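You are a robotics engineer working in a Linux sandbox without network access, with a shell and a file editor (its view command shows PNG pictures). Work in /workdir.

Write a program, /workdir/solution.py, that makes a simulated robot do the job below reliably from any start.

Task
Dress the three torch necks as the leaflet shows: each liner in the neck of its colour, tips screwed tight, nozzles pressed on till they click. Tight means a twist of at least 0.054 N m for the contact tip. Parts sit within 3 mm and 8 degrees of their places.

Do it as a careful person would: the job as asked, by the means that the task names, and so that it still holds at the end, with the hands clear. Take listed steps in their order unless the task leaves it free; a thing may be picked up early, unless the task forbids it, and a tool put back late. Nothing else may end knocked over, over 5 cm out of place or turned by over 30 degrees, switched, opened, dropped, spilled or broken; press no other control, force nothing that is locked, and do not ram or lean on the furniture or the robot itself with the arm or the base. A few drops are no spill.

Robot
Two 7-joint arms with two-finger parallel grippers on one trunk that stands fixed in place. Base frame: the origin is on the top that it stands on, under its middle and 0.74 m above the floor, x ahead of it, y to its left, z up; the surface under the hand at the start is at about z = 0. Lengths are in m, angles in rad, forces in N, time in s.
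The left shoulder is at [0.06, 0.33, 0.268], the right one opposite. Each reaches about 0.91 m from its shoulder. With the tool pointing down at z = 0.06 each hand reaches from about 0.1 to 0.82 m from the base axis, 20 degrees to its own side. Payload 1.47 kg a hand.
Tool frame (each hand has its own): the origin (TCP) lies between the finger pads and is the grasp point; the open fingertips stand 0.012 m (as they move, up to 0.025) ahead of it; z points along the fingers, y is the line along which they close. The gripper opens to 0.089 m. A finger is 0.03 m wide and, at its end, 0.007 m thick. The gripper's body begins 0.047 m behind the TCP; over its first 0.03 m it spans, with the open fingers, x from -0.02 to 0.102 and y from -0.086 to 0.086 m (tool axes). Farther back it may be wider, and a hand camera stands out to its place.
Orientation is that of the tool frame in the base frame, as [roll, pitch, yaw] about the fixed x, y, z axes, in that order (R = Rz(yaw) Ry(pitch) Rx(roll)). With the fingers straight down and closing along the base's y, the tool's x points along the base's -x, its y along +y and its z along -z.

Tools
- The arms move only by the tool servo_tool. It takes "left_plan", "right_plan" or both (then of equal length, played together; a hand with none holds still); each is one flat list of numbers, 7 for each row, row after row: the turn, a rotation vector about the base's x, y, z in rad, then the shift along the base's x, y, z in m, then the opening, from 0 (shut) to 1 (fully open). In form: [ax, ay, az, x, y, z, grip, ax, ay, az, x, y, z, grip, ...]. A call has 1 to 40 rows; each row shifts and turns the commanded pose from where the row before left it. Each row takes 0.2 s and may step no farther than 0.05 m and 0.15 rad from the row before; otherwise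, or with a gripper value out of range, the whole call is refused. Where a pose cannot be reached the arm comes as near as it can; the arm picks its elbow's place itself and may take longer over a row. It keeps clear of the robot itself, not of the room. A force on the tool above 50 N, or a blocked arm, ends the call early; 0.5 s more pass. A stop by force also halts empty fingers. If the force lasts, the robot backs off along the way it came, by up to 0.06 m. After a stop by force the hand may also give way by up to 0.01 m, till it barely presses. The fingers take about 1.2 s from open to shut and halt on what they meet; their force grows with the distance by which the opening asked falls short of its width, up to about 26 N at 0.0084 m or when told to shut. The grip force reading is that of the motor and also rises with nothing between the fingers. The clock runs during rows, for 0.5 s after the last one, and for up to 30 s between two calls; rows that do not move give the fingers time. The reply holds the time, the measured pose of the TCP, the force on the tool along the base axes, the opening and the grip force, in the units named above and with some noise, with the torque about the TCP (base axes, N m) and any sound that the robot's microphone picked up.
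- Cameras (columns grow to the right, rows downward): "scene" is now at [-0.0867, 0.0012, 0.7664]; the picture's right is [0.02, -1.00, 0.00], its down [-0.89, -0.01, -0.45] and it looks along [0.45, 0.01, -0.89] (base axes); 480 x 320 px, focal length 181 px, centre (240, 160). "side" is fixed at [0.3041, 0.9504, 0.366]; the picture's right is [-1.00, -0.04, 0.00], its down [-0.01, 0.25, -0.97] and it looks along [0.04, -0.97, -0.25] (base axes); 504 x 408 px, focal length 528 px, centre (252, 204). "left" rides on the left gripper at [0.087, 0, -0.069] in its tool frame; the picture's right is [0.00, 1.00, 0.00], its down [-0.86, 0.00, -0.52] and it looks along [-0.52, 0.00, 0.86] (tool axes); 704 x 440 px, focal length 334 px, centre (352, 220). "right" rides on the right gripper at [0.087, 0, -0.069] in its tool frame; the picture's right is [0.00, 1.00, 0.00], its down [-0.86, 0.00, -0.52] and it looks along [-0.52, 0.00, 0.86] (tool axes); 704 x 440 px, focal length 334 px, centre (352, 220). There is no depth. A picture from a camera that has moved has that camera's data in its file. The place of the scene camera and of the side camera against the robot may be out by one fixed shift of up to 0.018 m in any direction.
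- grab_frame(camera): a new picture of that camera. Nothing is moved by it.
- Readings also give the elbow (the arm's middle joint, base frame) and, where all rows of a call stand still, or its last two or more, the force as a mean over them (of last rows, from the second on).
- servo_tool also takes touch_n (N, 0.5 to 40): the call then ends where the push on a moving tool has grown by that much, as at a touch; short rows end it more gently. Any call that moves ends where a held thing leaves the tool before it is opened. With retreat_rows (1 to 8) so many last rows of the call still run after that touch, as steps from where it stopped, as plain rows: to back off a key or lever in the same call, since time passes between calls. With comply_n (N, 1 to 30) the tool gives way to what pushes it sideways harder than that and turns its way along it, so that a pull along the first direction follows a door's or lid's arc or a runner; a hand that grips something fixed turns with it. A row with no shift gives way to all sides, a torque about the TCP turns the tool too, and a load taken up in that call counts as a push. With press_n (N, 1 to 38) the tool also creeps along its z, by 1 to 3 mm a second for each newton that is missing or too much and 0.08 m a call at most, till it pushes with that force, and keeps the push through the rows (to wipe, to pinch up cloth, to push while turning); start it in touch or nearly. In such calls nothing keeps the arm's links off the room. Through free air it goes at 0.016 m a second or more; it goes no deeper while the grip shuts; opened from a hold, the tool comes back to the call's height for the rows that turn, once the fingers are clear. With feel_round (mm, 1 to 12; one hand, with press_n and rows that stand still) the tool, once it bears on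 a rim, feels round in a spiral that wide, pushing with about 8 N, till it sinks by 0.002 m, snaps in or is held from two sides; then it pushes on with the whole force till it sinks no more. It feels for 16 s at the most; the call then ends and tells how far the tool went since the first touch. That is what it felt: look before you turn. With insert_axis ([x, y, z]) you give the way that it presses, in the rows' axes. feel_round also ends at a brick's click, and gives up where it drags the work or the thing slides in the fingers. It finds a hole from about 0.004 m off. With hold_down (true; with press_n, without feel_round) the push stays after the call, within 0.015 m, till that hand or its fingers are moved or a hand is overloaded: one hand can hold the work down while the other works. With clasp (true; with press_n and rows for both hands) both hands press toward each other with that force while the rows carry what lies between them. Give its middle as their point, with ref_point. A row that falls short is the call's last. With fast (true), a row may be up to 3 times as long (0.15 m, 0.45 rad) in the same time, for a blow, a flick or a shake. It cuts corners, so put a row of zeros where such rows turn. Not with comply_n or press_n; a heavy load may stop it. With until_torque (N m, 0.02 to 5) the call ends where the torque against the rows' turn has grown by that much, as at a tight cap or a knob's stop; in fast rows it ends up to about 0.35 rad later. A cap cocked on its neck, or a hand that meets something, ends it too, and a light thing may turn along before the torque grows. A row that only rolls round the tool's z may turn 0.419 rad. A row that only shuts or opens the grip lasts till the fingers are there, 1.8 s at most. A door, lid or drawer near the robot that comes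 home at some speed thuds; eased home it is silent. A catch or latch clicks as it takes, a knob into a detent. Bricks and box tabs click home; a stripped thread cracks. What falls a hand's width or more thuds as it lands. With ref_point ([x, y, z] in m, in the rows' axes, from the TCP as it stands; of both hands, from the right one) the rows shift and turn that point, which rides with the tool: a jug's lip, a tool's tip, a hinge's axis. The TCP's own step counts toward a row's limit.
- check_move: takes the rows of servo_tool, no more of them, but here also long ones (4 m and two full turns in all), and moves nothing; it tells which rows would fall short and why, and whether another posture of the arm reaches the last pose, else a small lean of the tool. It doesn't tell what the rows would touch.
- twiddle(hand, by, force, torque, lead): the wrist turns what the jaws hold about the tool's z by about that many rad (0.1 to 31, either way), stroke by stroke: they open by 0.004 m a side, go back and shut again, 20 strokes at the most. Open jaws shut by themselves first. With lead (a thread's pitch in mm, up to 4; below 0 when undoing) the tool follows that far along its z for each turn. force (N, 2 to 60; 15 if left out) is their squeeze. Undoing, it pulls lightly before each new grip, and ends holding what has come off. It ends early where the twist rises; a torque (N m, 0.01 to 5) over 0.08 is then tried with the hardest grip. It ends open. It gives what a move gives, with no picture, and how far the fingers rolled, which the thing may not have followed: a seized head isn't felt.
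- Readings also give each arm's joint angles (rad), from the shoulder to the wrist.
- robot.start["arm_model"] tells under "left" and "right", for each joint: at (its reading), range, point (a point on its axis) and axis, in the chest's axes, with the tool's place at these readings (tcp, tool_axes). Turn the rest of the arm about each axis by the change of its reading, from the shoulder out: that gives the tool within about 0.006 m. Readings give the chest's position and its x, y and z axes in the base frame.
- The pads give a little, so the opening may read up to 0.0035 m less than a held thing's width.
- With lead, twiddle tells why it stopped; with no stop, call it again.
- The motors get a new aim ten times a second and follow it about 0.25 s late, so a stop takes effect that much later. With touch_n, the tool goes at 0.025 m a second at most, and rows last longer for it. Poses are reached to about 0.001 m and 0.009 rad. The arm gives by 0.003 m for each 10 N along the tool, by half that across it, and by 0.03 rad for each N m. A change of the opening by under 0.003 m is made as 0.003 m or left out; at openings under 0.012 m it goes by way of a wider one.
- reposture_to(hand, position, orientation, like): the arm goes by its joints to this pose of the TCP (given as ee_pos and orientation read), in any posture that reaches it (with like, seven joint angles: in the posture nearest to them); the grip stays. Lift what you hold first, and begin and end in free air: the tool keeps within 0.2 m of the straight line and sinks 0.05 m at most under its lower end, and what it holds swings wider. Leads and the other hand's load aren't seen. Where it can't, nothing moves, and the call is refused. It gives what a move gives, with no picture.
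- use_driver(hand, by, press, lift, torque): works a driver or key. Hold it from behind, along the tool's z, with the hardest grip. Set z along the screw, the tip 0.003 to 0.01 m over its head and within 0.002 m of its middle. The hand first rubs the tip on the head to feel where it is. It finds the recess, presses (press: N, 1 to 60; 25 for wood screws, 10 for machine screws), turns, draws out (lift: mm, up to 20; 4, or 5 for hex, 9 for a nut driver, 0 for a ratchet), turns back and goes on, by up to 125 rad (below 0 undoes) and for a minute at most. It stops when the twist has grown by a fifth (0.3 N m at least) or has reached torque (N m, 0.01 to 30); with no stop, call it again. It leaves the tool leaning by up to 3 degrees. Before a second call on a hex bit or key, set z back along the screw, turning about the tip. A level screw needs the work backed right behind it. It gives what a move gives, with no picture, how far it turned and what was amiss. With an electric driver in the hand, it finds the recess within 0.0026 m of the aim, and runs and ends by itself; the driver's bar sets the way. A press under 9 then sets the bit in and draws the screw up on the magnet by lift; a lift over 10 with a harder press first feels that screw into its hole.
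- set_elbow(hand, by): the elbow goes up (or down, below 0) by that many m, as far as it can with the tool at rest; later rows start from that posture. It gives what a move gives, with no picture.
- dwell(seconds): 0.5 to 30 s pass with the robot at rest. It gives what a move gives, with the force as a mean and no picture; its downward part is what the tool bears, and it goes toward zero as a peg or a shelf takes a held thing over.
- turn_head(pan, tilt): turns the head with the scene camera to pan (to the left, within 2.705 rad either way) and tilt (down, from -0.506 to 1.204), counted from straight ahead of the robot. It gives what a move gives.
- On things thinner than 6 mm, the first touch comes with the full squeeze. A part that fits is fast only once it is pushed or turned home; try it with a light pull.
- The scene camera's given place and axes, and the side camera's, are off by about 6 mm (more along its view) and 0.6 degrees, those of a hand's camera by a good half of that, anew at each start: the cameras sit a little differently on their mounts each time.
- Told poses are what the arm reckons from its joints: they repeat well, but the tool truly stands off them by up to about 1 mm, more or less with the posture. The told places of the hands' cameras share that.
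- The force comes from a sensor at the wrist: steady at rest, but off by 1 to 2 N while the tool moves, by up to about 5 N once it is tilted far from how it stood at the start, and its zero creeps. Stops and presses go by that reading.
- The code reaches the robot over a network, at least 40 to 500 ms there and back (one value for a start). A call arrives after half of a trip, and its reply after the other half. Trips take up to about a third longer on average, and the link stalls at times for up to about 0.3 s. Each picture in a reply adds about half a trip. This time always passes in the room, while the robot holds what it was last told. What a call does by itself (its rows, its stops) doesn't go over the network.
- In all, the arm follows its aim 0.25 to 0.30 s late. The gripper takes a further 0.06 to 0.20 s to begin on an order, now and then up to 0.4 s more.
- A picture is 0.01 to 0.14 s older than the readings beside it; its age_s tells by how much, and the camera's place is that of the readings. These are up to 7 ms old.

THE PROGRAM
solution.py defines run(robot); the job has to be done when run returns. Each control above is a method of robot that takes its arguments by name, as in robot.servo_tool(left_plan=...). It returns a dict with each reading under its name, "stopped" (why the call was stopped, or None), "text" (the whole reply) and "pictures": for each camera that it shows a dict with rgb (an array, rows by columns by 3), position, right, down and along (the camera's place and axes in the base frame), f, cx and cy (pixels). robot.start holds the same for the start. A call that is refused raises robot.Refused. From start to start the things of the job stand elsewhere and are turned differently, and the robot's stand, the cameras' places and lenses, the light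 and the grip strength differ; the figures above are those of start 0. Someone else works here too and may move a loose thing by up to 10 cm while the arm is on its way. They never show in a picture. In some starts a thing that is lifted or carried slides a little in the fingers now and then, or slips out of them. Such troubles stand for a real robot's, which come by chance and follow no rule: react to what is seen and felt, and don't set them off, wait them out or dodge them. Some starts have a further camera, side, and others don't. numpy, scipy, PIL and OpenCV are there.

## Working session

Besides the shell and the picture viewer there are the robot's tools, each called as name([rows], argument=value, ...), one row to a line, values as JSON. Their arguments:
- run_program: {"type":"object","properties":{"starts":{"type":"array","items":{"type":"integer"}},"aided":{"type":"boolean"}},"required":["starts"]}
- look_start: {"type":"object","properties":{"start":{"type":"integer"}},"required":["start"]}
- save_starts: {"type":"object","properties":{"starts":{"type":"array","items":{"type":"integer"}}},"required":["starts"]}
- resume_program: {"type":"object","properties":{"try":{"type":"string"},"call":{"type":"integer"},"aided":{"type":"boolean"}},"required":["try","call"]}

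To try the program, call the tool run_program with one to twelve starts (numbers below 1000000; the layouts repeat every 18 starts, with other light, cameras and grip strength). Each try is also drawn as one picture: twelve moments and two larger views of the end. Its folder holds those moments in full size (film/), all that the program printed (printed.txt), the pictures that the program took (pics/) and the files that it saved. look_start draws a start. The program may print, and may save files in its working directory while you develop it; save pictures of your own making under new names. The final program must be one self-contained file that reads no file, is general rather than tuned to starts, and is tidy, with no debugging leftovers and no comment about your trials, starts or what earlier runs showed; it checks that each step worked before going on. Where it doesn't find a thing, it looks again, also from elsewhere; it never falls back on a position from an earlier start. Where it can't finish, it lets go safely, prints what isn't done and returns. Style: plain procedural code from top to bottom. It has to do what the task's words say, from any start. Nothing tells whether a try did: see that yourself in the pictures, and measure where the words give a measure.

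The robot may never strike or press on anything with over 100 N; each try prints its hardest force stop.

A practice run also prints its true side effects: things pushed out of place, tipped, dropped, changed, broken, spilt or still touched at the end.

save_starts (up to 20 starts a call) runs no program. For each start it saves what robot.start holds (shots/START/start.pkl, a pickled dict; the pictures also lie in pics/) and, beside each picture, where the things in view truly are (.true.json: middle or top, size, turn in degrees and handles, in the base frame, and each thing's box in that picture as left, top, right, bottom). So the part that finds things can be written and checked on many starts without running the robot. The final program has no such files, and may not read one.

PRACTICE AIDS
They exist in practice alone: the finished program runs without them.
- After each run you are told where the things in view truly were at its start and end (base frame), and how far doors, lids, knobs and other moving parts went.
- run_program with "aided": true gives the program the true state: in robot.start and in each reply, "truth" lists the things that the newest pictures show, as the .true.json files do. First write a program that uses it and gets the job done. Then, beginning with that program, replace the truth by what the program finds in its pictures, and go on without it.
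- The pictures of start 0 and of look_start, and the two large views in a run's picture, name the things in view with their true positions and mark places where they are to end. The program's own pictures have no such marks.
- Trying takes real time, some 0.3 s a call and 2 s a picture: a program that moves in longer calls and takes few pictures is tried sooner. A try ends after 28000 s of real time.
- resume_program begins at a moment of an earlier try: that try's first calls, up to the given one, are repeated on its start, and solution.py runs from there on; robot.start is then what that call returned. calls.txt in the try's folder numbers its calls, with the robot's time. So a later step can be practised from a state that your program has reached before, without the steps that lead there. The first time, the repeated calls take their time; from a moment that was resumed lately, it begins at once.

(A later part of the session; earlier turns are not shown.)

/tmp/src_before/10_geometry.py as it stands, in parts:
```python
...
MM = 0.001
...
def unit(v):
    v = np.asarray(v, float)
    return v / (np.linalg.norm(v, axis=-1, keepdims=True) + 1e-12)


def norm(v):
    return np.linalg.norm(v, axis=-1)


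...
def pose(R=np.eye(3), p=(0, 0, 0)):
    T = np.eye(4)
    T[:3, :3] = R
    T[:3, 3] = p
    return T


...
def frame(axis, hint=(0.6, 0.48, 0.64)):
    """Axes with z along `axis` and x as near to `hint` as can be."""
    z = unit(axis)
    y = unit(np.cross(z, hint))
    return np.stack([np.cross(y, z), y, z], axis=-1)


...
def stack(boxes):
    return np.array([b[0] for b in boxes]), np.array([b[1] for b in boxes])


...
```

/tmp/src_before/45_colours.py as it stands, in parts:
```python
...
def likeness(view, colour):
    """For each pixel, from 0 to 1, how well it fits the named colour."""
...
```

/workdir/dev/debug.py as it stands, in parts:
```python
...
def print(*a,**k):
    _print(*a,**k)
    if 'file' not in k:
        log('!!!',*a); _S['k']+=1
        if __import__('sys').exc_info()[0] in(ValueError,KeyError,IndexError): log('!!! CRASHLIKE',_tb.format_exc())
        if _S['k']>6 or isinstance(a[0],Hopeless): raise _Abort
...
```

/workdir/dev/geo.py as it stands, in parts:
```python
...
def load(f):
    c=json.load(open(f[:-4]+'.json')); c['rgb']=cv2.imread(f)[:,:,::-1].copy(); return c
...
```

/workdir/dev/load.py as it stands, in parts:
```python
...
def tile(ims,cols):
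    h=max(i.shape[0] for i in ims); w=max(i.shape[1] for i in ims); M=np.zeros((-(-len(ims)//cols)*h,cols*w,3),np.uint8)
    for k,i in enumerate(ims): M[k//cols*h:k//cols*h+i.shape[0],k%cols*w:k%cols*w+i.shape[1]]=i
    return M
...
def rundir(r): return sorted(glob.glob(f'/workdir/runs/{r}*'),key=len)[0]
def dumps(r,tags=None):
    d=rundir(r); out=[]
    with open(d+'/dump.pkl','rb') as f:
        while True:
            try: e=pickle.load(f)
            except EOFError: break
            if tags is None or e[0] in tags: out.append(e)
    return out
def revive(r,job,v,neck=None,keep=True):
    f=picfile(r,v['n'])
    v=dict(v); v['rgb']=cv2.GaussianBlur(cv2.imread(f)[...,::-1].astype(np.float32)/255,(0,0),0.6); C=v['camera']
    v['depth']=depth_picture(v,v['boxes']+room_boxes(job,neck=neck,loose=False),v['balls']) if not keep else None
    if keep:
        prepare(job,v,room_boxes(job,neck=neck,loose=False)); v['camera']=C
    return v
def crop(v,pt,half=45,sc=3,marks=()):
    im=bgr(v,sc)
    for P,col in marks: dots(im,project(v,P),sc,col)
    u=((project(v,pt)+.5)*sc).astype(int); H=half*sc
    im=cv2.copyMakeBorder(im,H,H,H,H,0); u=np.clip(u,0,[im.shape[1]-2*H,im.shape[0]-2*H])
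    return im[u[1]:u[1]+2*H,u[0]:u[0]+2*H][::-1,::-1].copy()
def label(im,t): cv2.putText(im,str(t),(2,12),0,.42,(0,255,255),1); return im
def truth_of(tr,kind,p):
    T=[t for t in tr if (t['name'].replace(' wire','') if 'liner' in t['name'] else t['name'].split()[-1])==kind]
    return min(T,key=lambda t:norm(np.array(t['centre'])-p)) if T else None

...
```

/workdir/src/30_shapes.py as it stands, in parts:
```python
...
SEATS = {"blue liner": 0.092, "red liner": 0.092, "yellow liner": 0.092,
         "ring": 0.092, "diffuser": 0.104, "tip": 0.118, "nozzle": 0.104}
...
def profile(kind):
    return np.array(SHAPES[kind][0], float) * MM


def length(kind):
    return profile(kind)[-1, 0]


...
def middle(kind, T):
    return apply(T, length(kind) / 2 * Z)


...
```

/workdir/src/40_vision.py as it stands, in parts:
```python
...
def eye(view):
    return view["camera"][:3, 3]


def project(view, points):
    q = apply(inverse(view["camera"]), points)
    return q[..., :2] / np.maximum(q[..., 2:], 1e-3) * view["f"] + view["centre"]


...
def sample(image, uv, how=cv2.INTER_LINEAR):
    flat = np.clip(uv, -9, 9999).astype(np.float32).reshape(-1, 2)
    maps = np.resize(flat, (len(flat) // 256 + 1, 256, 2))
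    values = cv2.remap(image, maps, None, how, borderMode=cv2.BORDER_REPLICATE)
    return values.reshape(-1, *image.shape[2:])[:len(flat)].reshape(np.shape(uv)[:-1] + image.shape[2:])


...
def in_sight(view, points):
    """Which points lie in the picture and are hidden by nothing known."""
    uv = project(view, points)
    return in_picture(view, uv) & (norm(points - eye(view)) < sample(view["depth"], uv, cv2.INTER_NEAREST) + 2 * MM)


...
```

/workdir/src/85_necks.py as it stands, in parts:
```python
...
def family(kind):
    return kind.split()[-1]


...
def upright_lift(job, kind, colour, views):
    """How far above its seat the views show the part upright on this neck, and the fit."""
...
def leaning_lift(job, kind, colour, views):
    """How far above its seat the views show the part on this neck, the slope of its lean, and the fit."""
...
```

```bash
cd /workdir && cat > dev/pc.py <<'E'
exec(open('/workdir/dev/load.py').read())
def call_pic(d,n):
    calls=[l.split() for l in open(d+'/calls.txt')]
    ns=[int(c[0]) for c in calls if c[3]=='grab_frame']
    fs=sorted([f for f in glob.glob(d+'/pics/*.png') if not os.path.basename(f).startswith('000')],key=lambda f:int(os.path.basename(f).split('_')[0]))
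    return dict(zip(ns,fs[len(fs)-len(ns):]))[n]
def raw_view(f):
    p=json.load(open(f[:-3]+'json')); p=p.get('camera',p) if isinstance(p.get('camera'),dict) else p
    return {'rgb':cv2.imread(f)[...,::-1].astype(np.float32)/255,'camera':pose(np.array([p['right'],p['down'],p['along']]).T,p['position']),'f':p['f'],'centre':np.array([p['cx'],p['cy']])-.5}
if __name__=='__main__':
    d=rundir(sys.argv[1]); pt=np.array([float(x) for x in sys.argv[2].split(',')])
    ims=[label(crop(raw_view(call_pic(d,int(n))),pt,70,3),n) for n in sys.argv[3:]]
    cv2.imwrite('/workdir/v/a.png',tile(ims,3))
E
python3 dev/pc.py 043_start139 0.29,-0.05,0.11 331 332 226 227 467 466; sed -n 1,200p src/45_colours.py
```

```text
# ---------------------------------------------------------------- colours

# Ranges of lightness, red over blue and green over both, as logarithms of the ratio to the table's colour.
COLOURS = {
    "table": ((-0.7, 0.6), (-0.1, 0.1), (-0.08, 0.08)),
    "black": ((-9, -0.6), (-0.3, 0.5), (-0.2, 0.15)),
    "dark": ((-9, -0.6), (-0.3, 1.0), (-0.4, 0.15)),
    "plain": ((-9, 9), (0.13, 0.6), (-0.16, 0.1)),
    "paper": ((-0.35, 9), (0.16, 0.52), (-0.13, 0.07)),
    "copper": ((-1.2, 9), (0.55, 1.5), (-0.2, 0.06)),
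    "warm": ((-9, 9), (0.82, 9), (-9, 9)),
    "wood": ((-0.6, 9), (0.55, 1.0), (-0.1, 0.09)),
    "red": ((-9, 9), (0.5, 9), (-9, -0.19)),
    "yellow": ((-9, 9), (0.6, 9), (0.17, 9)),
    "blue": ((-9, 9), (-9, -0.15), (-0.3, 0.2)),
}
PAINT = {"blue liner": "blue", "red liner": "red", "yellow liner": "yellow",
         "ring": "black", "diffuser": "plain", "tip": "copper", "nozzle": "plain"}


def table_tint(views):
    """The table's colour as this camera shows it."""
    points = grid(np.arange(0.05, 0.5, 0.01), np.arange(-0.45, 0.45, 0.01), [0.0]).reshape(-1, 3)
    colours = [sample(view["rgb"], project(view, points))[in_sight(view, points)] for view in views]
    return np.log(np.median(np.vstack(colours), axis=0) + 0.02)


def likeness(view, colour):
    """For each pixel, from 0 to 1, how well it fits the named colour."""
    if "tones" not in view:
        r, g, b = cv2.split(np.log(view["rgb"] + 0.02) - view["tint"].astype(np.float32))
        light, warm, green = (r + g + b) / 3, r - b, g - (r + b) / 2
        table = (np.hypot(warm, green) < 0.06) & (np.abs(light) < 0.5)
        view["tones"] = [light - (np.median(light[table]) if table.mean() > 0.05 else 0), warm, green]
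    if colour not in view:
        view[colour] = np.ones_like(view["tones"][0])
        for tone, (low, high), soft in zip(view["tones"], COLOURS[colour], (0.12, 0.05, 0.03)):
            view[colour] *= ramp(tone, low - soft, low + soft) * ramp(tone, high + soft, high - soft)
    return view[colour]


def colour_at(views, colour, points):
    """How well the points fit the colour in the views that show them."""
    total, count = 0, 0
    for view in views:
        seen = in_sight(view, points)
        total = total + seen * sample(likeness(view, colour), project(view, points))
        count = count + seen
    return total / (count + 0.5)


def grain(view):
    """For each pixel, the direction across the edge there, as cosine and sine of twice its angle."""
    if "grain" not in view:
        image = cv2.GaussianBlur(np.sqrt(view["rgb"]), (0, 0), 0.5)
        dx, dy = (cv2.Sobel(image, cv2.CV_32F, *order, scale=1 / 8) for order in ((1, 0), (0, 1)))
        xx, yy, xy = ((a * b).sum(-1) for a, b in ((dx, dx), (dy, dy), (dx, dy)))
        view["grain"] = cv2.GaussianBlur(np.dstack([xx - yy, 2 * xy]) / (xx + yy + 0.018 ** 2)[..., None], (0, 0), 0.7)
    return view["grain"]
```

View /workdir/v/a.png

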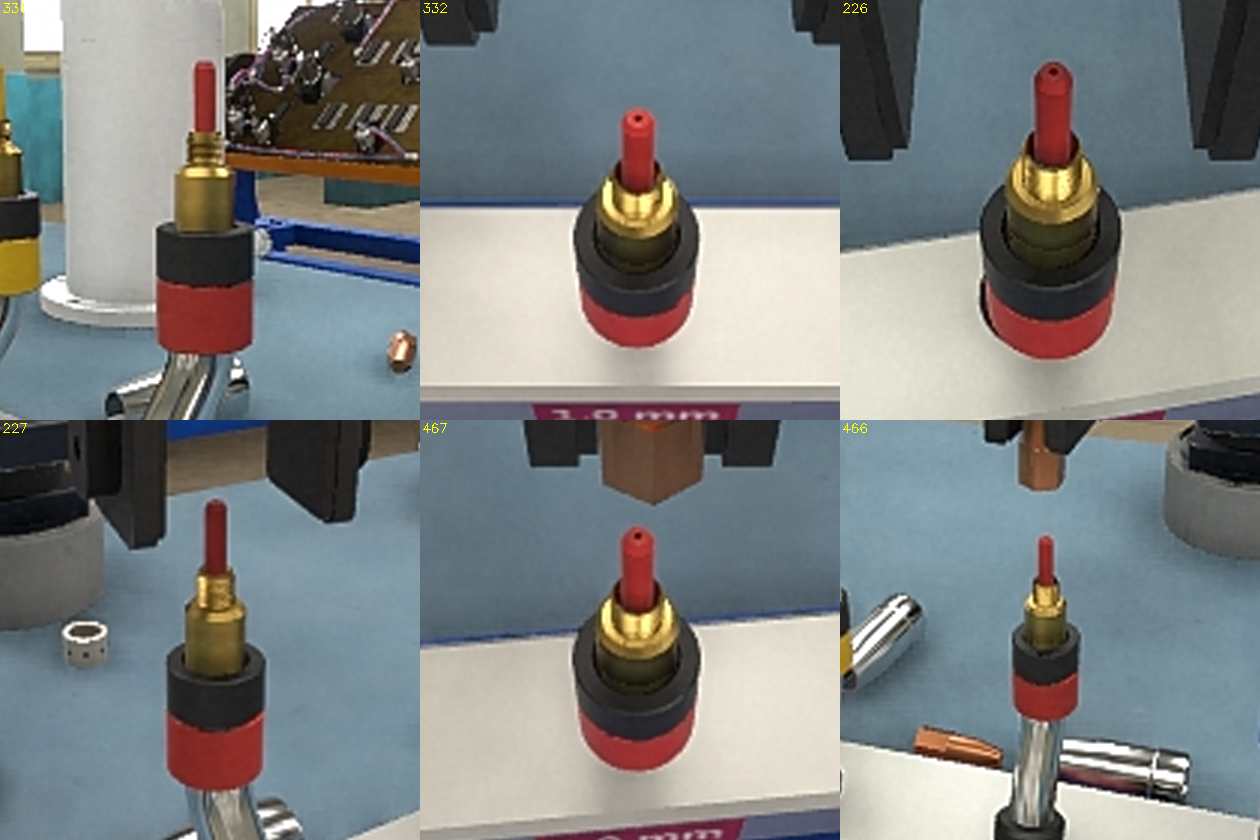

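```bash
cd /workdir && sed -n 1,140p src/55_parts.py; ls runs | awk -F_ '{print $1}' | uniq -c | tr '\n' ' '; du -sh runs; nproc; free -g | head -2
```

```text
# ---------------------------------------------------------------- finding the loose parts

SURE = 0.45


def as_row(kind, T):
    """A pose as the row that the searches work on: the part's middle, then its axis."""
    return np.concatenate([middle(kind, T), T[:3, 2]])


def as_pose(kind, row):
    return pose(frame(row[3:]), row[:3] - unit(row[3:]) * length(kind) / 2)


def mirror_fit(view, feet, axes):
    """How well the view shows the room's light on plated nozzles where they mirror upward, and the table elsewhere."""
    heights = np.linspace(0.03, 0.97, 12) * length("nozzle")
    radii = np.interp(heights, *profile("nozzle").T)
    sight = unit(eye(view) - feet - axes * length("nozzle") / 2)
    aside = unit(np.cross(axes, sight))
    sines = np.linspace(-0.93, 0.93, 12)[:, None]
    normals = sines * aside[:, None] + np.sqrt(1 - sines ** 2) * np.cross(aside, axes)[:, None]
    upward = 2 * (normals * sight[:, None]).sum(-1) * normals[..., 2] - sight[:, 2:]
    points = (feet[:, None] + heights[:, None] * axes[:, None])[:, :, None] + radii[:, None, None] * normals[:, None]
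    weights = np.clip(5 * upward, -1, 1)[:, None] * in_sight(view, points)
    plain = sample(likeness(view, "plain"), project(view, points))
    return (weights * plain).mean((1, 2)) / 0.6 - (np.maximum(weights, 0) * (1 - plain)).mean((1, 2))


def mouth_fit(view, feet, axes):
    """How well the view shows the dark mouth of standing nozzles, which mirror the table everywhere else."""
    tops, around = (feet + length("nozzle") * axes)[:, None], heading(np.arange(8) * np.pi / 4)
    within, beyond = (sample(likeness(view, "dark"), project(view, tops + size * around)).mean(1)
                      for size in (4 * MM, 10 * MM))
    centre = sample(likeness(view, "dark"), project(view, tops[:, 0]))
    return 0.8 * (within * centre - beyond) * ramp(axes[:, 2], 0.9, 1)


def outline_fit(view, kind, rows, on_table=True, covers=()):
    """How well the part's edges, its colour and the table around it fit the view, for each row; 1 at best.

    `covers` are solids, as (kind, pose), that may hide some of it.
    """
    axes = frame(rows[:, 3:])
    feet = rows[:, :3] - axes[..., 2] * length(kind) / 2
    spacing = np.clip(4 * norm(rows[0, :3] - eye(view)) / view["f"], 2 * MM, 3.5 * MM)
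    points, tangents, seen, bounding = contour(kind, np.einsum("ni,nij->nj", eye(view) - feet, axes), spacing)
    points, tangents = feet[:, None] + points @ axes.transpose(0, 2, 1), tangents @ axes.transpose(0, 2, 1)
    uv, normals = image_edges(view, points, tangents)
    for name, T in covers:
        seen = seen & ~inside_solid(name, apply(inverse(T), points), apply(inverse(T), eye(view))[None])
    shown = seen & in_sight(view, points)

    def mean(values, weights):
        least = (0.25 if not on_table else 0.6 if "liner" in kind else 0.85) * (weights * seen).sum(1)
        return (values * weights * shown).sum(1) / np.maximum((weights * shown).sum(1), least + 1e-6)

    doubled = np.stack([normals[..., 0] ** 2 - normals[..., 1] ** 2, 2 * normals[..., 0] * normals[..., 1]], -1)
    edges = mean((sample(grain(view), uv) * doubled).sum(-1), np.where(bounding, 1, 0.5))
    if not on_table and kind in ("ring", "diffuser", "nozzle"):
        return edges
    inward = project(view, rows[:, :3])[:, None] - uv
    normals *= np.sign((normals * inward).sum(-1, keepdims=True))
    own, beyond = likeness(view, "warm" if kind == "tip" and not on_table else PAINT[kind]), uv - 2.5 * normals
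    outer = sample(own, beyond)
    if on_table:
        bare = sample(view["depth"], beyond, cv2.INTER_NEAREST) > 8
        outer = np.where(bare, 1 - sample(likeness(view, "table"), beyond), outer)
    if kind == "nozzle":
        sheen = mirror_fit(view, feet, axes[..., 2]) + mouth_fit(view, feet, axes[..., 2])
        return (edges + sheen - mean(outer, bounding)) / 1.7
    inner = (sample(own, uv + 1.5 * normals) + sample(own, uv + 0.4 * inward)) / 2
    return (edges + mean(inner - outer, bounding)) / 2


def joint_fit(views, kind, rows, on_table=True, covers=()):
    return np.mean([outline_fit(view, kind, rows, on_table, covers) for view in views], axis=0)


def rests(kind):
    """The ways a part usually comes to rest: the height of its middle, and its axis' rise."""
    standing = (length(kind) / 2 + BLOCK_FLOOR * ("liner" in kind), 1)
    return [standing] * (kind != "nozzle") + [(radius(kind), 0)]


def nearest_rest(kind, T):
    """How a part that is let go in this pose is likely to lie."""
    height, rise = min(rests(kind), key=lambda rest: abs(rest[1] - abs(T[2, 2])))
    axis = Z if rise else heading(np.arctan2(T[1, 2], T[0, 2]))
    return as_pose(kind, np.concatenate([middle(kind, T)[:2], [height], axis]))


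def best_rest(view, kind, uv):
    """The resting pose near this pixel that fits the view best, as a row, and its fit."""
    def score(rows):
        return outline_fit(view, kind, rows)

    found = []
    for height, rise in rests(kind):
        centre = on_level(view, uv, height)
        reach = 0.12 * length(kind) + 1.5 * MM
        axes = [rise * Z] if rise else heading(np.arange(0, 2 * np.pi, 0.2))
        spread = np.array([reach, reach, 0, 0, 0, 0] if rise else [reach, reach, 0, 0.15, 0.15, 0])
        starts = [np.concatenate([centre, axis]) for axis in axes]
        row, fit = climb(score, starts, spread, 4, 30 if rise else 48)
        if kind in ("tip", "nozzle") and not rise:
            row, fit = fittest(climb(score, [row * [1, 1, 1, k, k, k]], spread / 3, 3, 30) for k in (1, -1))
        found.append((row, fit))
    return fittest(found)


def blobs(view, kind, colour, covered):
    """The middles of the patches of this colour and of the part's size that nothing known explains."""
    mask = (likeness(view, colour) > 0.5) & ~covered
    mask = cv2.morphologyEx(mask.astype(np.uint8), cv2.MORPH_CLOSE, np.ones((3, 3)))
    _, _, stats, centres = cv2.connectedComponentsWithStats(mask)
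    for area, uv in zip(stats[1:, cv2.CC_STAT_AREA], centres[1:]):
        place = on_level(view, uv, radius(kind))
        away = norm(place - eye(view))
        size = area * (away / view["f"]) ** 2 / radius(kind) ** 2
        well_seen = away < 0.7 and eye(view)[2] > 0.4 * away and in_picture(view, uv, 12)
        if well_seen and 0.8 < size < 6 + 6 * length(kind) / radius(kind):
            yield uv


def sift(views, kind, ledges):
    """The resting pose on the tops of these boxes that fits all the views best: its fit and the pose."""
    def score(rows):
        return joint_fit(views, kind, rows)

    rows = []
    for (T, half), (height, rise) in product(ledges, rests(kind)["liner" in kind:]):
        places = grid(*(np.arange(-size, size, 2.5 * MM if rise else 4 * MM) for size in half[:2]), [half[2] + height])
        axes = [Z] if rise else heading(np.arange(0, np.pi * (1 + (kind in ("tip", "nozzle"))), 0.2))
        rows += [np.concatenate(pair) for pair in product(apply(T, places.reshape(-1, 3)), axes)]
    rows = np.array(rows)
    fits = np.concatenate([score(batch) for batch in np.array_split(rows, len(rows) // 2000 + 1)])
    shift, swivel = np.array([2 * MM, 2 * MM, 0, 0, 0, 0]), np.array([0, 0, 0, 0.1, 0.1, 0])
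      1 002       2 003       1 004       1 005       1 006       5 007       1 008       2 009       3 010       1 011       1 012       1 013       6 014       3 015       6 016       6 017       1 018      12 019       1 020       3 021       1 022       3 023      12 024       1 025      12 026       1 027      12 028       1 029       1 030       1 031       1 032       1 033      12 035      12 036       8 037      12 038      12 039       1 040       1 041       1 042      12 043 9.3G	runs
2
               total        used        free      shared  buff/cache   available
Mem:               3           0           3           0           0           3
```

```bash
cd /workdir && cat src/75_looking.py; cat dev/hb.py
```

```text
# ---------------------------------------------------------------- looking

# The first look round with the left hand: point looked at, the camera's bearing, rise and distance, and the opening.
SURVEY = [((0.42, 0.30), 0.0, 1.4, 0.46, OPEN), ((0.36, 0.08), 1.2, 1.25, 0.48, 0.045),
          ((0.12, 0.12), 0.0, 1.1, 0.5, 0.03), ((0.25, 0.42), -0.7, 1.2, 0.48, OPEN)]


def snap(job, hand):
    """A picture from a hand's camera, with the shapes of the robot that may hide things in it."""
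    picture = job["robot"].grab_frame(camera=hand)["pictures"][hand]
    job["ahead"][hand].append(apply(inverse(tool_pose(job, hand) @ CAMERA), np.array(picture["position"]))[2])
    view = make_view(picture, np.median(job["ahead"][hand]), opening(job, hand))
    view["hand"] = hand
    view["boxes"] = (placed(view["tool"], gripper_boxes(view["width"])[:7])
                     + placed(tool_pose(job, other(hand)), gripper_boxes(opening(job, other(hand)))))
    view["balls"] = [(centre, size + 8 * MM) for name, arm in job["arms"].items()
                     for centre, size, link, real
                     in zip(arm_balls(arm, joints_of(job, name))[0], arm["radii"], arm["links"], arm["real"])
                     if real and (link < 5 or name != hand)]
    return view


def prepare(job, view, boxes):
    """Give a view its camera's true place and tint, and the boxes that hide things in it."""
    view["camera"], view["tint"] = view["tool"] @ job["mounts"][view["hand"]], job["tints"].get(view["hand"])
    view["depth"] = depth_picture(view, view["boxes"] + boxes, view["balls"])
    return view


def look(job, hand, neck=None):
    return prepare(job, snap(job, hand), room_boxes(job, neck=neck, loose=False))


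def looking_pose(point, bearing, rise, distance):
    """The tool's pose in which its camera looks at the point from this side, this steeply and from this far."""
    along = -np.cos(rise) * heading(bearing) - np.sin(rise) * Z
    return pose(frame(along, np.cross(heading(bearing), Z)), point - distance * along) @ inverse(CAMERA)


def hidden_share(eyes, probes, boxes, balls):
    """For each eye, the share of the probe points that it can't see."""
    directions, distances = unit(probes - eyes[:, None]), norm(probes - eyes[:, None])
    nearest = np.min([box_hits(eyes[:, None], directions, T, half) for T, half in boxes], axis=0)
    hidden = nearest < distances - 1 * MM
    for centre, size in balls:
        along = ((centre - eyes)[:, None] * directions).sum(-1)
        hidden |= (along > 0) & (along < distances) & (norm(centre - eyes)[:, None] ** 2 - along ** 2 < size ** 2)
    return hidden.mean(1)


def go_to_best(job, hand, targets, postures, costs):
    """Take the arm to the cheapest target that it has a free way to; the target's index."""
    for _ in range(4):
        k = costs.argmin()
        route = np.isfinite(costs[k]) and free_way(job, hand, postures[k])
        if route:
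            follow_route(job, hand, route, targets[k])
            return k
        costs = np.where(norm(postures - postures[k]) < 0.5, np.inf, costs)
    raise Trouble(f"the {hand} arm finds no place to work from")


def rate_looks(job, hand, probes, rises, distances, liking, body, neck=None, sweep=()):
    """Poses from which a camera sees the probes, with postures and costs; `liking` rates the lines of sight."""
    point, boxes = probes.mean(0), room_boxes(job) + list(sweep)
    rows = list(product(np.arange(0, 2 * np.pi, np.pi / 12), rises, distances))
    targets = np.array([looking_pose(point, *row) for row in rows])
    eyes = (targets @ CAMERA)[:, :3, 3]
    screens = room_boxes(job, neck=neck, loose=False) + body[0]
    costs = (8 * hidden_share(eyes, probes, screens, zip(*body[1:])) + liking(unit(eyes - point))
             + [0.4 * rises.index(rise) + 0.6 * distances.index(distance) for _, rise, distance in rows])
    return (targets, *rate_poses(job, hand, targets, costs, np.zeros(3), OPEN_GRIPPER, boxes, body, clear=0.012))


def look_at(job, point, distances=(0.22, 0.28, 0.35), shun=(), neck=None):
    """A view of the place from whichever hand has the best one, and not along the shunned lines of sight."""
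    probes = point + np.vstack([0.02 * heading(np.arange(6.0)), np.zeros(3)])
    plans = {}
    for hand in HANDS:
        body = arm_body(job, other(hand), job["park"][other(hand)])
        plans[hand] = rate_looks(job, hand, probes, (1.0, 1.25, 0.75), distances, lambda sights: sum(
            (4 * ramp(sights @ sight, 0.7, 1) for sight in shun), 0 * sights[:, 0]), body, neck)
    hand = min(HANDS, key=lambda hand: plans[hand][2].min())
    park(job, other(hand))
    go_to_best(job, hand, *plans[hand])
    set_grip(job, hand, OPEN)
    return look(job, hand, neck)


def survey(job):
    """Calibrate the hand cameras, and find the necks, the things around them and the parts."""
    views = []
    for shift in ((0, 0), (-0.05, 0.06), (0.03, -0.08)):
        for hand in HANDS:
            arm, side = job["arms"][hand], np.sign(job["arms"][hand]["foot"][1])
            park(job, other(hand))
            for spot, bearing, rise, distance, width in SURVEY:
                point = np.append(np.add(spot, shift) * [1, side], 0)
                target = looking_pose(point, side * bearing, rise, distance)[None]
                joints, reached = solve_joints(arm, target, elbow_up_seeds(arm, target, 0))
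                route = reached[0] and joint_margin(arm, joints[0]) > 0.02 and free_way(job, hand, joints[0])
                if route:
                    follow_route(job, hand, route, target[0])
                    set_grip(job, hand, width)
                    views.append(snap(job, hand))
            own = [dict(view, camera=view["tool"] @ CAMERA) for view in views if view["hand"] == hand]
            job["mounts"][hand] = camera_mount(own)[0]
            job["tints"][hand] = table_tint([prepare(job, view, job["stand"]) for view in own])
        ready = [prepare(job, dict(view), job["stand"]) for view in views]
        necks, block, leaflet = find_necks(ready), find_block(ready), find_leaflet(ready)
        if necks and block and leaflet:
            break
    if not necks:
        raise Trouble("the necks aren't to be seen")
    centre = np.mean(list(necks.values()), axis=0)
    leaflet = leaflet or box(pose(p=centre), [0.13, -0.4, 0], [0.5, 0.4, 0.3])
    fixture = fixture_boxes(ready, necks)
    job["necks"], job["block"], job["plate"] = necks, block, fixture[0]
    job["ledges"] = [fixture[:2]] + [[block]] * bool(block)
    job["furniture"] = fixture + bound_boxes(centre) + [leaflet] + [block] * bool(block)
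    for view in ready:
        update_parts(job, prepare(job, view, room_boxes(job, loose=False)))


# ---------------------------------------------------------------- keeping track of the loose parts

def evidence(fit):
    return 0.55 * float(ramp(fit, 0.2, 0.8))


def update_parts(job, view):
    """Let a view confirm, move, add or strike off parts; a part's "fit" is how far it is believed in."""
    known = [(part["kind"], part["pose"]) for part in job["parts"]]
    found = [(fit, kind, T) for fit, kind, T in detect_parts(view, job["block"], job["plate"], known)
             if unit(eye(view) - middle(kind, T))[2] > np.interp(norm(eye(view) - T[:3, 3]), [0.2, 0.26], [0.25, 0.5])]
    for part in job["parts"]:
        kind, centre = part["kind"], middle(part["kind"], part["pose"])
        away, part["seen"] = norm(centre - eye(view)), 0.0
        same = [entry for entry in found
                if entry[1] == kind and norm(middle(kind, entry[2]) - centre) < 0.008 + 0.2 * length(kind)]
        if same:
            fit, _, T = same[0]
            found = [entry for entry in found if entry is not same[0]]
            part["fit"], part["seen"] = 1 - (1 - part["fit"]) * (1 - evidence(fit)), fit
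            detail = fit * unit(eye(view) - centre)[2] / away
            if detail > 0.8 * part["detail"] or (away < 0.22 and fit > 0.6):
                part["pose"], part["detail"] = T, detail
        elif away < 0.6 and eye(view)[2] > 0.55 * away:
            corners = grid([-1, 1], [-1, 1], [0.5, 1]).reshape(-1, 3) * [radius(kind), radius(kind), length(kind)]
            if in_sight(view, apply(part["pose"], corners)).mean() > 0.8:
                if part["fit"] >= SURE:
                    note_loss(job, kind, centre)
                part["fit"] *= 0.2 if away < 0.35 else 0.6
    job["parts"] = [part for part in job["parts"] if part["fit"] > 0.07]
    for fit, kind, T in found:
        detail = 0.7 * fit / norm(T[:3, 3] - eye(view))
        job["parts"].append({"kind": kind, "pose": T, "fit": evidence(fit), "seen": fit, "detail": detail})
    for part in sorted(job["parts"], key=lambda part: part["seen"]):
        better = [entry for entry in job["parts"] if entry["seen"] > max(0.5, part["seen"])]
        if any(overlap(part["kind"], part["pose"], entry["kind"], entry["pose"]) for entry in better):
            forget(job, part)


def forget(job, part):
    job["parts"] = [entry for entry in job["parts"] if entry is not part]


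def examine(job, part):
    """Look at a doubtful part from two sides, and either learn how it lies or strike it off."""
    kind, centre = part["kind"], middle(part["kind"], part["pose"])
    views = [look_at(job, centre)]
    views.append(look_at(job, centre, shun=[unit(eye(views[0]) - centre)]))
    for view in views:
        update_parts(job, view)
    T, fit = free_fit(views, kind, part["pose"])
    for resting, _, U in [follow(views, kind, U) for U in (part["pose"], nearest_rest(kind, T))]:
        T = U if resting > fit - 0.08 else T
    rivals = [entry for entry in job["parts"] if entry is not part and overlap(kind, T, entry["kind"], entry["pose"])]
    forget(job, part)
    if fit > max([0.35] + [entry["seen"] for entry in rivals if entry["kind"] != kind]):
        for entry in rivals:
            forget(job, entry)
        job["parts"].append(dict(part, pose=T, fit=0.9, detail=fit / 0.22, examined=True))


def believed(job, kind):
    return [part for part in job["parts"] if part["kind"] == kind and part["fit"] > SURE]


def note_loss(job, kind, place):
    job["lost"].insert(0, (kind, place * [1, 1, 0]))
    job["tours"].pop(kind, None)


def search_tour(job, kind):
    """Places to look at, nearest to where such parts were lost first; each with its number of views and its ledges."""
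    centre = job["necks"]["red"]
    lost = np.array([place for name, place in job["lost"] if name == kind][:3] or [centre])
    table = centre + grid(np.arange(-0.32, 0.3, 0.15), np.arange(-0.54, 0.55, 0.155), [0.01]).reshape(-1, 3)
    stops = [(0.2 * bool(k) - 0.1, place, 3, []) for k, place in enumerate(lost)] + [(0, spot, 1, []) for spot in table]
    stops += [(0.1, ledges[-1][0][:3, 3], 3, ledges) for ledges in job["ledges"]]
    return [stop[1:] for stop in sorted(stops, key=lambda stop: stop[0] + norm(lost - stop[1]).min())]


def suspect(job, fit, kind, T):
    """Note a part that is yet to be confirmed, unless one is known in that place."""
    if not any(part["kind"] == kind and overlap(kind, T, kind, part["pose"]) for part in job["parts"]):
        job["parts"].append({"kind": kind, "pose": T, "fit": 0.35, "seen": fit, "detail": fit / 0.4})


def scan(job, kind, spot, count, ledges):
    """Look at a place from several sides, till a part of this kind shows."""
    views = []
    while len(views) < count and not believed(job, kind):
        shun = [unit(eye(view) - spot) for view in views] or [unit(job["random"].normal(size=3) + Z)]
        views.append(look_at(job, spot, (0.3, 0.36, 0.24), shun))
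        update_parts(job, views[-1])
        for fit, _, T in standing_nozzles(views[-1]) if kind == "nozzle" else []:
            if fit > 0.45:
                suspect(job, fit, kind, T)
    if ledges and len(views) == count:
        fit, T = sift(views, kind, ledges)
        if fit > 0.3:
            job["parts"].append({"kind": kind, "pose": T, "fit": 0.4, "seen": fit, "detail": fit / 0.3})


def search(job, kind):
    """Go on with the tour of the table till a part of this kind is found, and examine what may be one."""
    if kind not in job["tours"]:
        job["tours"][kind] = search_tour(job, kind) * 2
    tour, spot, least = job["tours"][kind], np.zeros(3), 0.25
    while tour and not believed(job, kind):
        doubtful = [part for part in job["parts"] if part["kind"] == kind and part["fit"] > least
                    and part.get("due", 0) <= job["scans"]]
        try:
            if doubtful:
                part = max(doubtful, key=lambda part: part["fit"] - 0.5 * norm(part["pose"][:3, 3] - spot))
                part["due"], least = job["scans"] + 4, 0.25
                examine(job, part)
            else:
                spot, least, job["scans"] = tour[0][0], 0, job["scans"] + 1
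                scan(job, kind, *tour.pop(0))
        except Trouble:
            make_safe(job)
exec(open('/workdir/dev/load.py').read())
NEXT={'liner':'ring','ring':'diffuser','diffuser':'tip','tip':'nozzle'}
def scores(job,kind,colour,views):
    covers, seat = neck_solids(job, colour), pose(p=job["necks"][colour] + SEATS[kind] * Z)
    shifts = grid([0, -0.7, 0.7], [0, -0.7, 0.7], np.arange(-1, 30, 0.5)).reshape(-1, 3) * MM
    rows = as_row(kind, seat) + np.pad(shifts, ((0, 0), (0, 3)))
    o=[]
    for cues in(False,False):
        f=np.mean([outline_fit(v,kind,rows,cues,covers) for v in views],0); o+=[f.max(),shifts[f.argmax(),2]*1000]
    return o
R={}
for r in sys.argv[1:]:
  for tag,n,(job,kind,colour,views),tr in dumps(r,['height']):
    t=truth_of(tr,kind,job['necks'][colour]+.11*Z)
    if t is None or norm(np.array(t['centre'][:2])-job['necks'][colour][:2])>.003: continue
    views=[revive(r,job,v,neck=colour) for v in views]
    lift=t['foot_top_z'][0]*1000-SEATS[kind]*1000
    R.setdefault((family(kind),'present'),[]).append(np.array(scores(job,kind,colour,views))-[0,lift,0,lift])
    if family(kind) in NEXT and lift<1:
        job['dressed'][colour].append(kind); k=NEXT[family(kind)]
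        R.setdefault((k,'absent'),[]).append(scores(job,k,colour,views))
for k in sorted(R):
    v=np.array(R[k]); print(k,len(v),'min',v.min(0).round(2),'max',v.max(0).round(2))
```

```bash
cd /workdir && ls runs/*/dump.pkl | awk -F/ '{print substr($2,1,3)}' | uniq -c | tr '\n' ' '; cat > dev/pr.py <<'E'
exec(open('/workdir/dev/load.py').read())
NEXT={'liner':'ring','ring':'diffuser','diffuser':'tip','tip':'nozzle'}
def front(view,kind,T,span=(0.45,0.85)):
    h=np.linspace(*span,7)*length(kind); r=np.interp(h,*profile(kind).T)
    a=T[:3,2]; w=eye(view)-middle(kind,T); w=unit(w-a*(w@a)); s=np.cross(a,w)
    return np.vstack([T[:3,3]+h[:,None]*a+r[:,None]*w+k*s for k in(-1*MM,0,1*MM)])
def feats(job,kind,colour,views):
    lift,fit=upright_lift(job,kind,colour,views) if kind!='nozzle' else (0,0)
    l2,lean,f2=leaning_lift(job,kind,colour,views)
    ok=fit>.37 or f2>(.38 if kind=='nozzle' else .45)
    if fit>.37: lean=np.zeros(3)
    else: lift=l2
    T=pose(frame(unit(Z+lean)),job['necks'][colour]+(SEATS[kind]+lift)*Z)
    o=[]
    for v in views:
        P=front(v,kind,T,(0.76,0.95) if 'liner' in kind else (0.45,0.85)); uv=project(v,P); likeness(v,'plain')
        o.append((in_sight(v,P),np.stack([sample(t,uv) for t in v['tones']],-1),unit(eye(v)-T[:3,3])[2]))
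    return dict(kind=kind,colour=colour,fit=fit,f2=f2,ok=ok,lift=lift,lean=lean,pts=o)
R=[]
for r in sys.argv[2:]:
  r=os.path.basename(r)
  try: D=dumps(r,['height'])
  except Exception as e: print(r,e); continue
  for tag,n,(job,kind,colour,views),tr in D:
    t=truth_of(tr,kind,job['necks'][colour]+.11*Z)
    on=t is not None and norm(np.array(t['centre'][:2])-job['necks'][colour][:2])<.004 and t['centre'][2]>.09
    try: views=[revive(r,job,v,neck=colour) for v in views]
    except Exception as e: print(r,n,e); continue
    R.append(dict(feats(job,kind,colour,views),run=r,n=n,present=on if t is not None else None,real=True))
    if on and family(kind) in NEXT and t['foot_top_z'][0]-SEATS[kind]<.001:
        job['dressed'][colour].append(kind)
        R.append(dict(feats(job,NEXT[family(kind)],colour,views),run=r,n=n,present=False,real=False))
  pickle.dump(R,open(sys.argv[1],'wb'))
E
export OMP_NUM_THREADS=1; (time python3 dev/pr.py /tmp/p1.pkl runs/038_* runs/035_*) > /tmp/p1.log 2>&1 & (time python3 dev/pr.py /tmp/p2.pkl runs/037_* runs/036_*) > /tmp/p2.log 2>&1; wait; cat /tmp/p1.log /tmp/p2.log
```

```text
      1 008       2 009       3 010       1 011       1 012       6 014       6 016       1 018      12 019       1 020       3 021       3 023      12 024       1 025      12 026       1 027      12 028       1 030       1 031       1 032       1 033      12 035      12 036       8 037      12 038       1 040       1 041       1 042 
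Still running in the background as job /tmp/bash_jobs.1000/d52a8a25b40f (pid 15327).
```

```bash
cd /workdir && cat /tmp/p1.log /tmp/p2.log; cat > dev/pr2.py <<'E'
exec(open('/workdir/dev/load.py').read())
R=pickle.load(open('/tmp/p1.pkl','rb'))+pickle.load(open('/tmp/p2.pkl','rb'))
q=[0,1,5,50,95,99,100]
for k in('liner','ring','diffuser','tip','nozzle'):
  for pres in(True,False,None):
    S=[r for r in R if family(r['kind'])==k and r['present']==pres]
    if not S: continue
    print('==',k,pres,len(S),'accepted',sum(r['ok'] for r in S),'fit',np.percentile([r['fit'] for r in S],q).round(2),'f2',np.percentile([r['f2'] for r in S],q).round(2))
    if k=='liner': continue
    V=np.array([np.median(t[s],0) for r in S for s,t,e in r['pts'] if s.sum()>6])
    print('   views',len(V))
    for i,nm in enumerate(('light','warm','green')): print('   ',nm,np.percentile(V[:,i],q).round(2))
E
python3 dev/pr2.py
```

```text
real	10m20.055s
user	9m43.793s
sys	0m18.369s

real	0m10.958s
user	0m9.271s
sys	0m0.510s
== liner True 68 accepted 68 fit [0.72 0.73 0.75 0.79 0.81 0.82 0.83] f2 [0.69 0.71 0.75 0.8  0.82 0.83 0.83]
== liner False 3 accepted 0 fit [0.05 0.05 0.05 0.07 0.09 0.1  0.1 ] f2 [0.06 0.06 0.07 0.16 0.21 0.22 0.22]
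== ring True 67 accepted 67 fit [0.6  0.61 0.65 0.73 0.76 0.78 0.78] f2 [0.63 0.63 0.7  0.75 0.78 0.79 0.79]
   views 134
    light [-1.35 -1.35 -1.33 -1.23 -1.14 -0.98 -0.12]
    warm [0.04 0.06 0.08 0.24 0.32 0.36 1.12]
    green [-0.09 -0.08 -0.07 -0.05 -0.03 -0.03  0.21]
== ring False 69 accepted 0 fit [0.2  0.21 0.22 0.24 0.28 0.31 0.34] f2 [0.23 0.24 0.26 0.31 0.35 0.37 0.4 ]
   views 138
    light [-0.77 -0.7  -0.66 -0.51 -0.19 -0.1  -0.08]
    warm [-1.02 -1.01 -0.98  1.07  1.79  1.96  1.99]
    green [-0.56 -0.55 -0.55  0.17  0.52  0.58  0.6 ]
== diffuser True 68 accepted 66 fit [0.11 0.13 0.52 0.68 0.75 0.79 0.79] f2 [0.17 0.23 0.55 0.7  0.77 0.8  0.81]
   views 136
    light [-1.09 -0.45  0.04  0.17  0.35  0.38  0.39]
    warm [0.26 0.33 0.34 0.39 0.43 1.07 1.2 ]
    green [-0.05 -0.05 -0.05 -0.03 -0.02  0.2   0.2 ]
== diffuser False 67 accepted 1 fit [0.12 0.14 0.15 0.2  0.24 0.3  0.39] f2 [0.19 0.19 0.2  0.25 0.3  0.36 0.45]
   views 134
    light [-1.59 -1.51 -1.39 -0.66 -0.38 -0.34 -0.34]
    warm [0.31 0.35 0.6  0.97 1.14 1.17 1.17]
    green [-0.05 -0.04  0.08  0.19  0.21  0.22  0.22]
== tip True 134 accepted 134 fit [0.46 0.46 0.48 0.58 0.65 0.69 0.69] f2 [0.47 0.49 0.51 0.59 0.67 0.7  0.7 ]
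   views 268
    light [-0.65 -0.61 -0.57 -0.46 -0.27 -0.25 -0.23]
    warm [0.79 0.79 0.81 1.03 1.15 1.16 1.17]
    green [-0.13 -0.09 -0.08 -0.06 -0.05 -0.05 -0.04]
== tip False 68 accepted 0 fit [-0.    0.03  0.06  0.1   0.14  0.17  0.18] f2 [0.05 0.06 0.08 0.18 0.25 0.32 0.35]
   views 136
    light [-1.6  -1.41 -1.05 -0.3   0.05  0.28  0.42]
    warm [-1.11 -1.01 -0.79  0.26  1.27  1.47  1.53]
    green [-0.5  -0.46 -0.19 -0.02  0.14  0.34  0.37]
== nozzle True 131 accepted 131 fit [0. 0. 0. 0. 0. 0. 0.] f2 [0.46 0.47 0.5  0.55 0.59 0.61 0.64]
   views 262
    light [-0.45 -0.43 -0.31 -0.03  0.27  0.3   0.31]
    warm [-0.11 -0.08 -0.04  0.02  0.36  0.37  0.38]
    green [-0.04 -0.04 -0.04 -0.01  0.01  0.06  0.08]
== nozzle False 70 accepted 2 fit [0. 0. 0. 0. 0. 0. 0.] f2 [0.03 0.12 0.18 0.23 0.34 0.52 0.52]
   views 140
    light [-0.68 -0.66 -0.61 -0.46 -0.12  0.2   0.24]
    warm [-0.03  0.11  0.43  0.93  1.08  1.13  1.14]
    green [-0.1  -0.1  -0.09 -0.07 -0.03 -0.01  0.  ]
```

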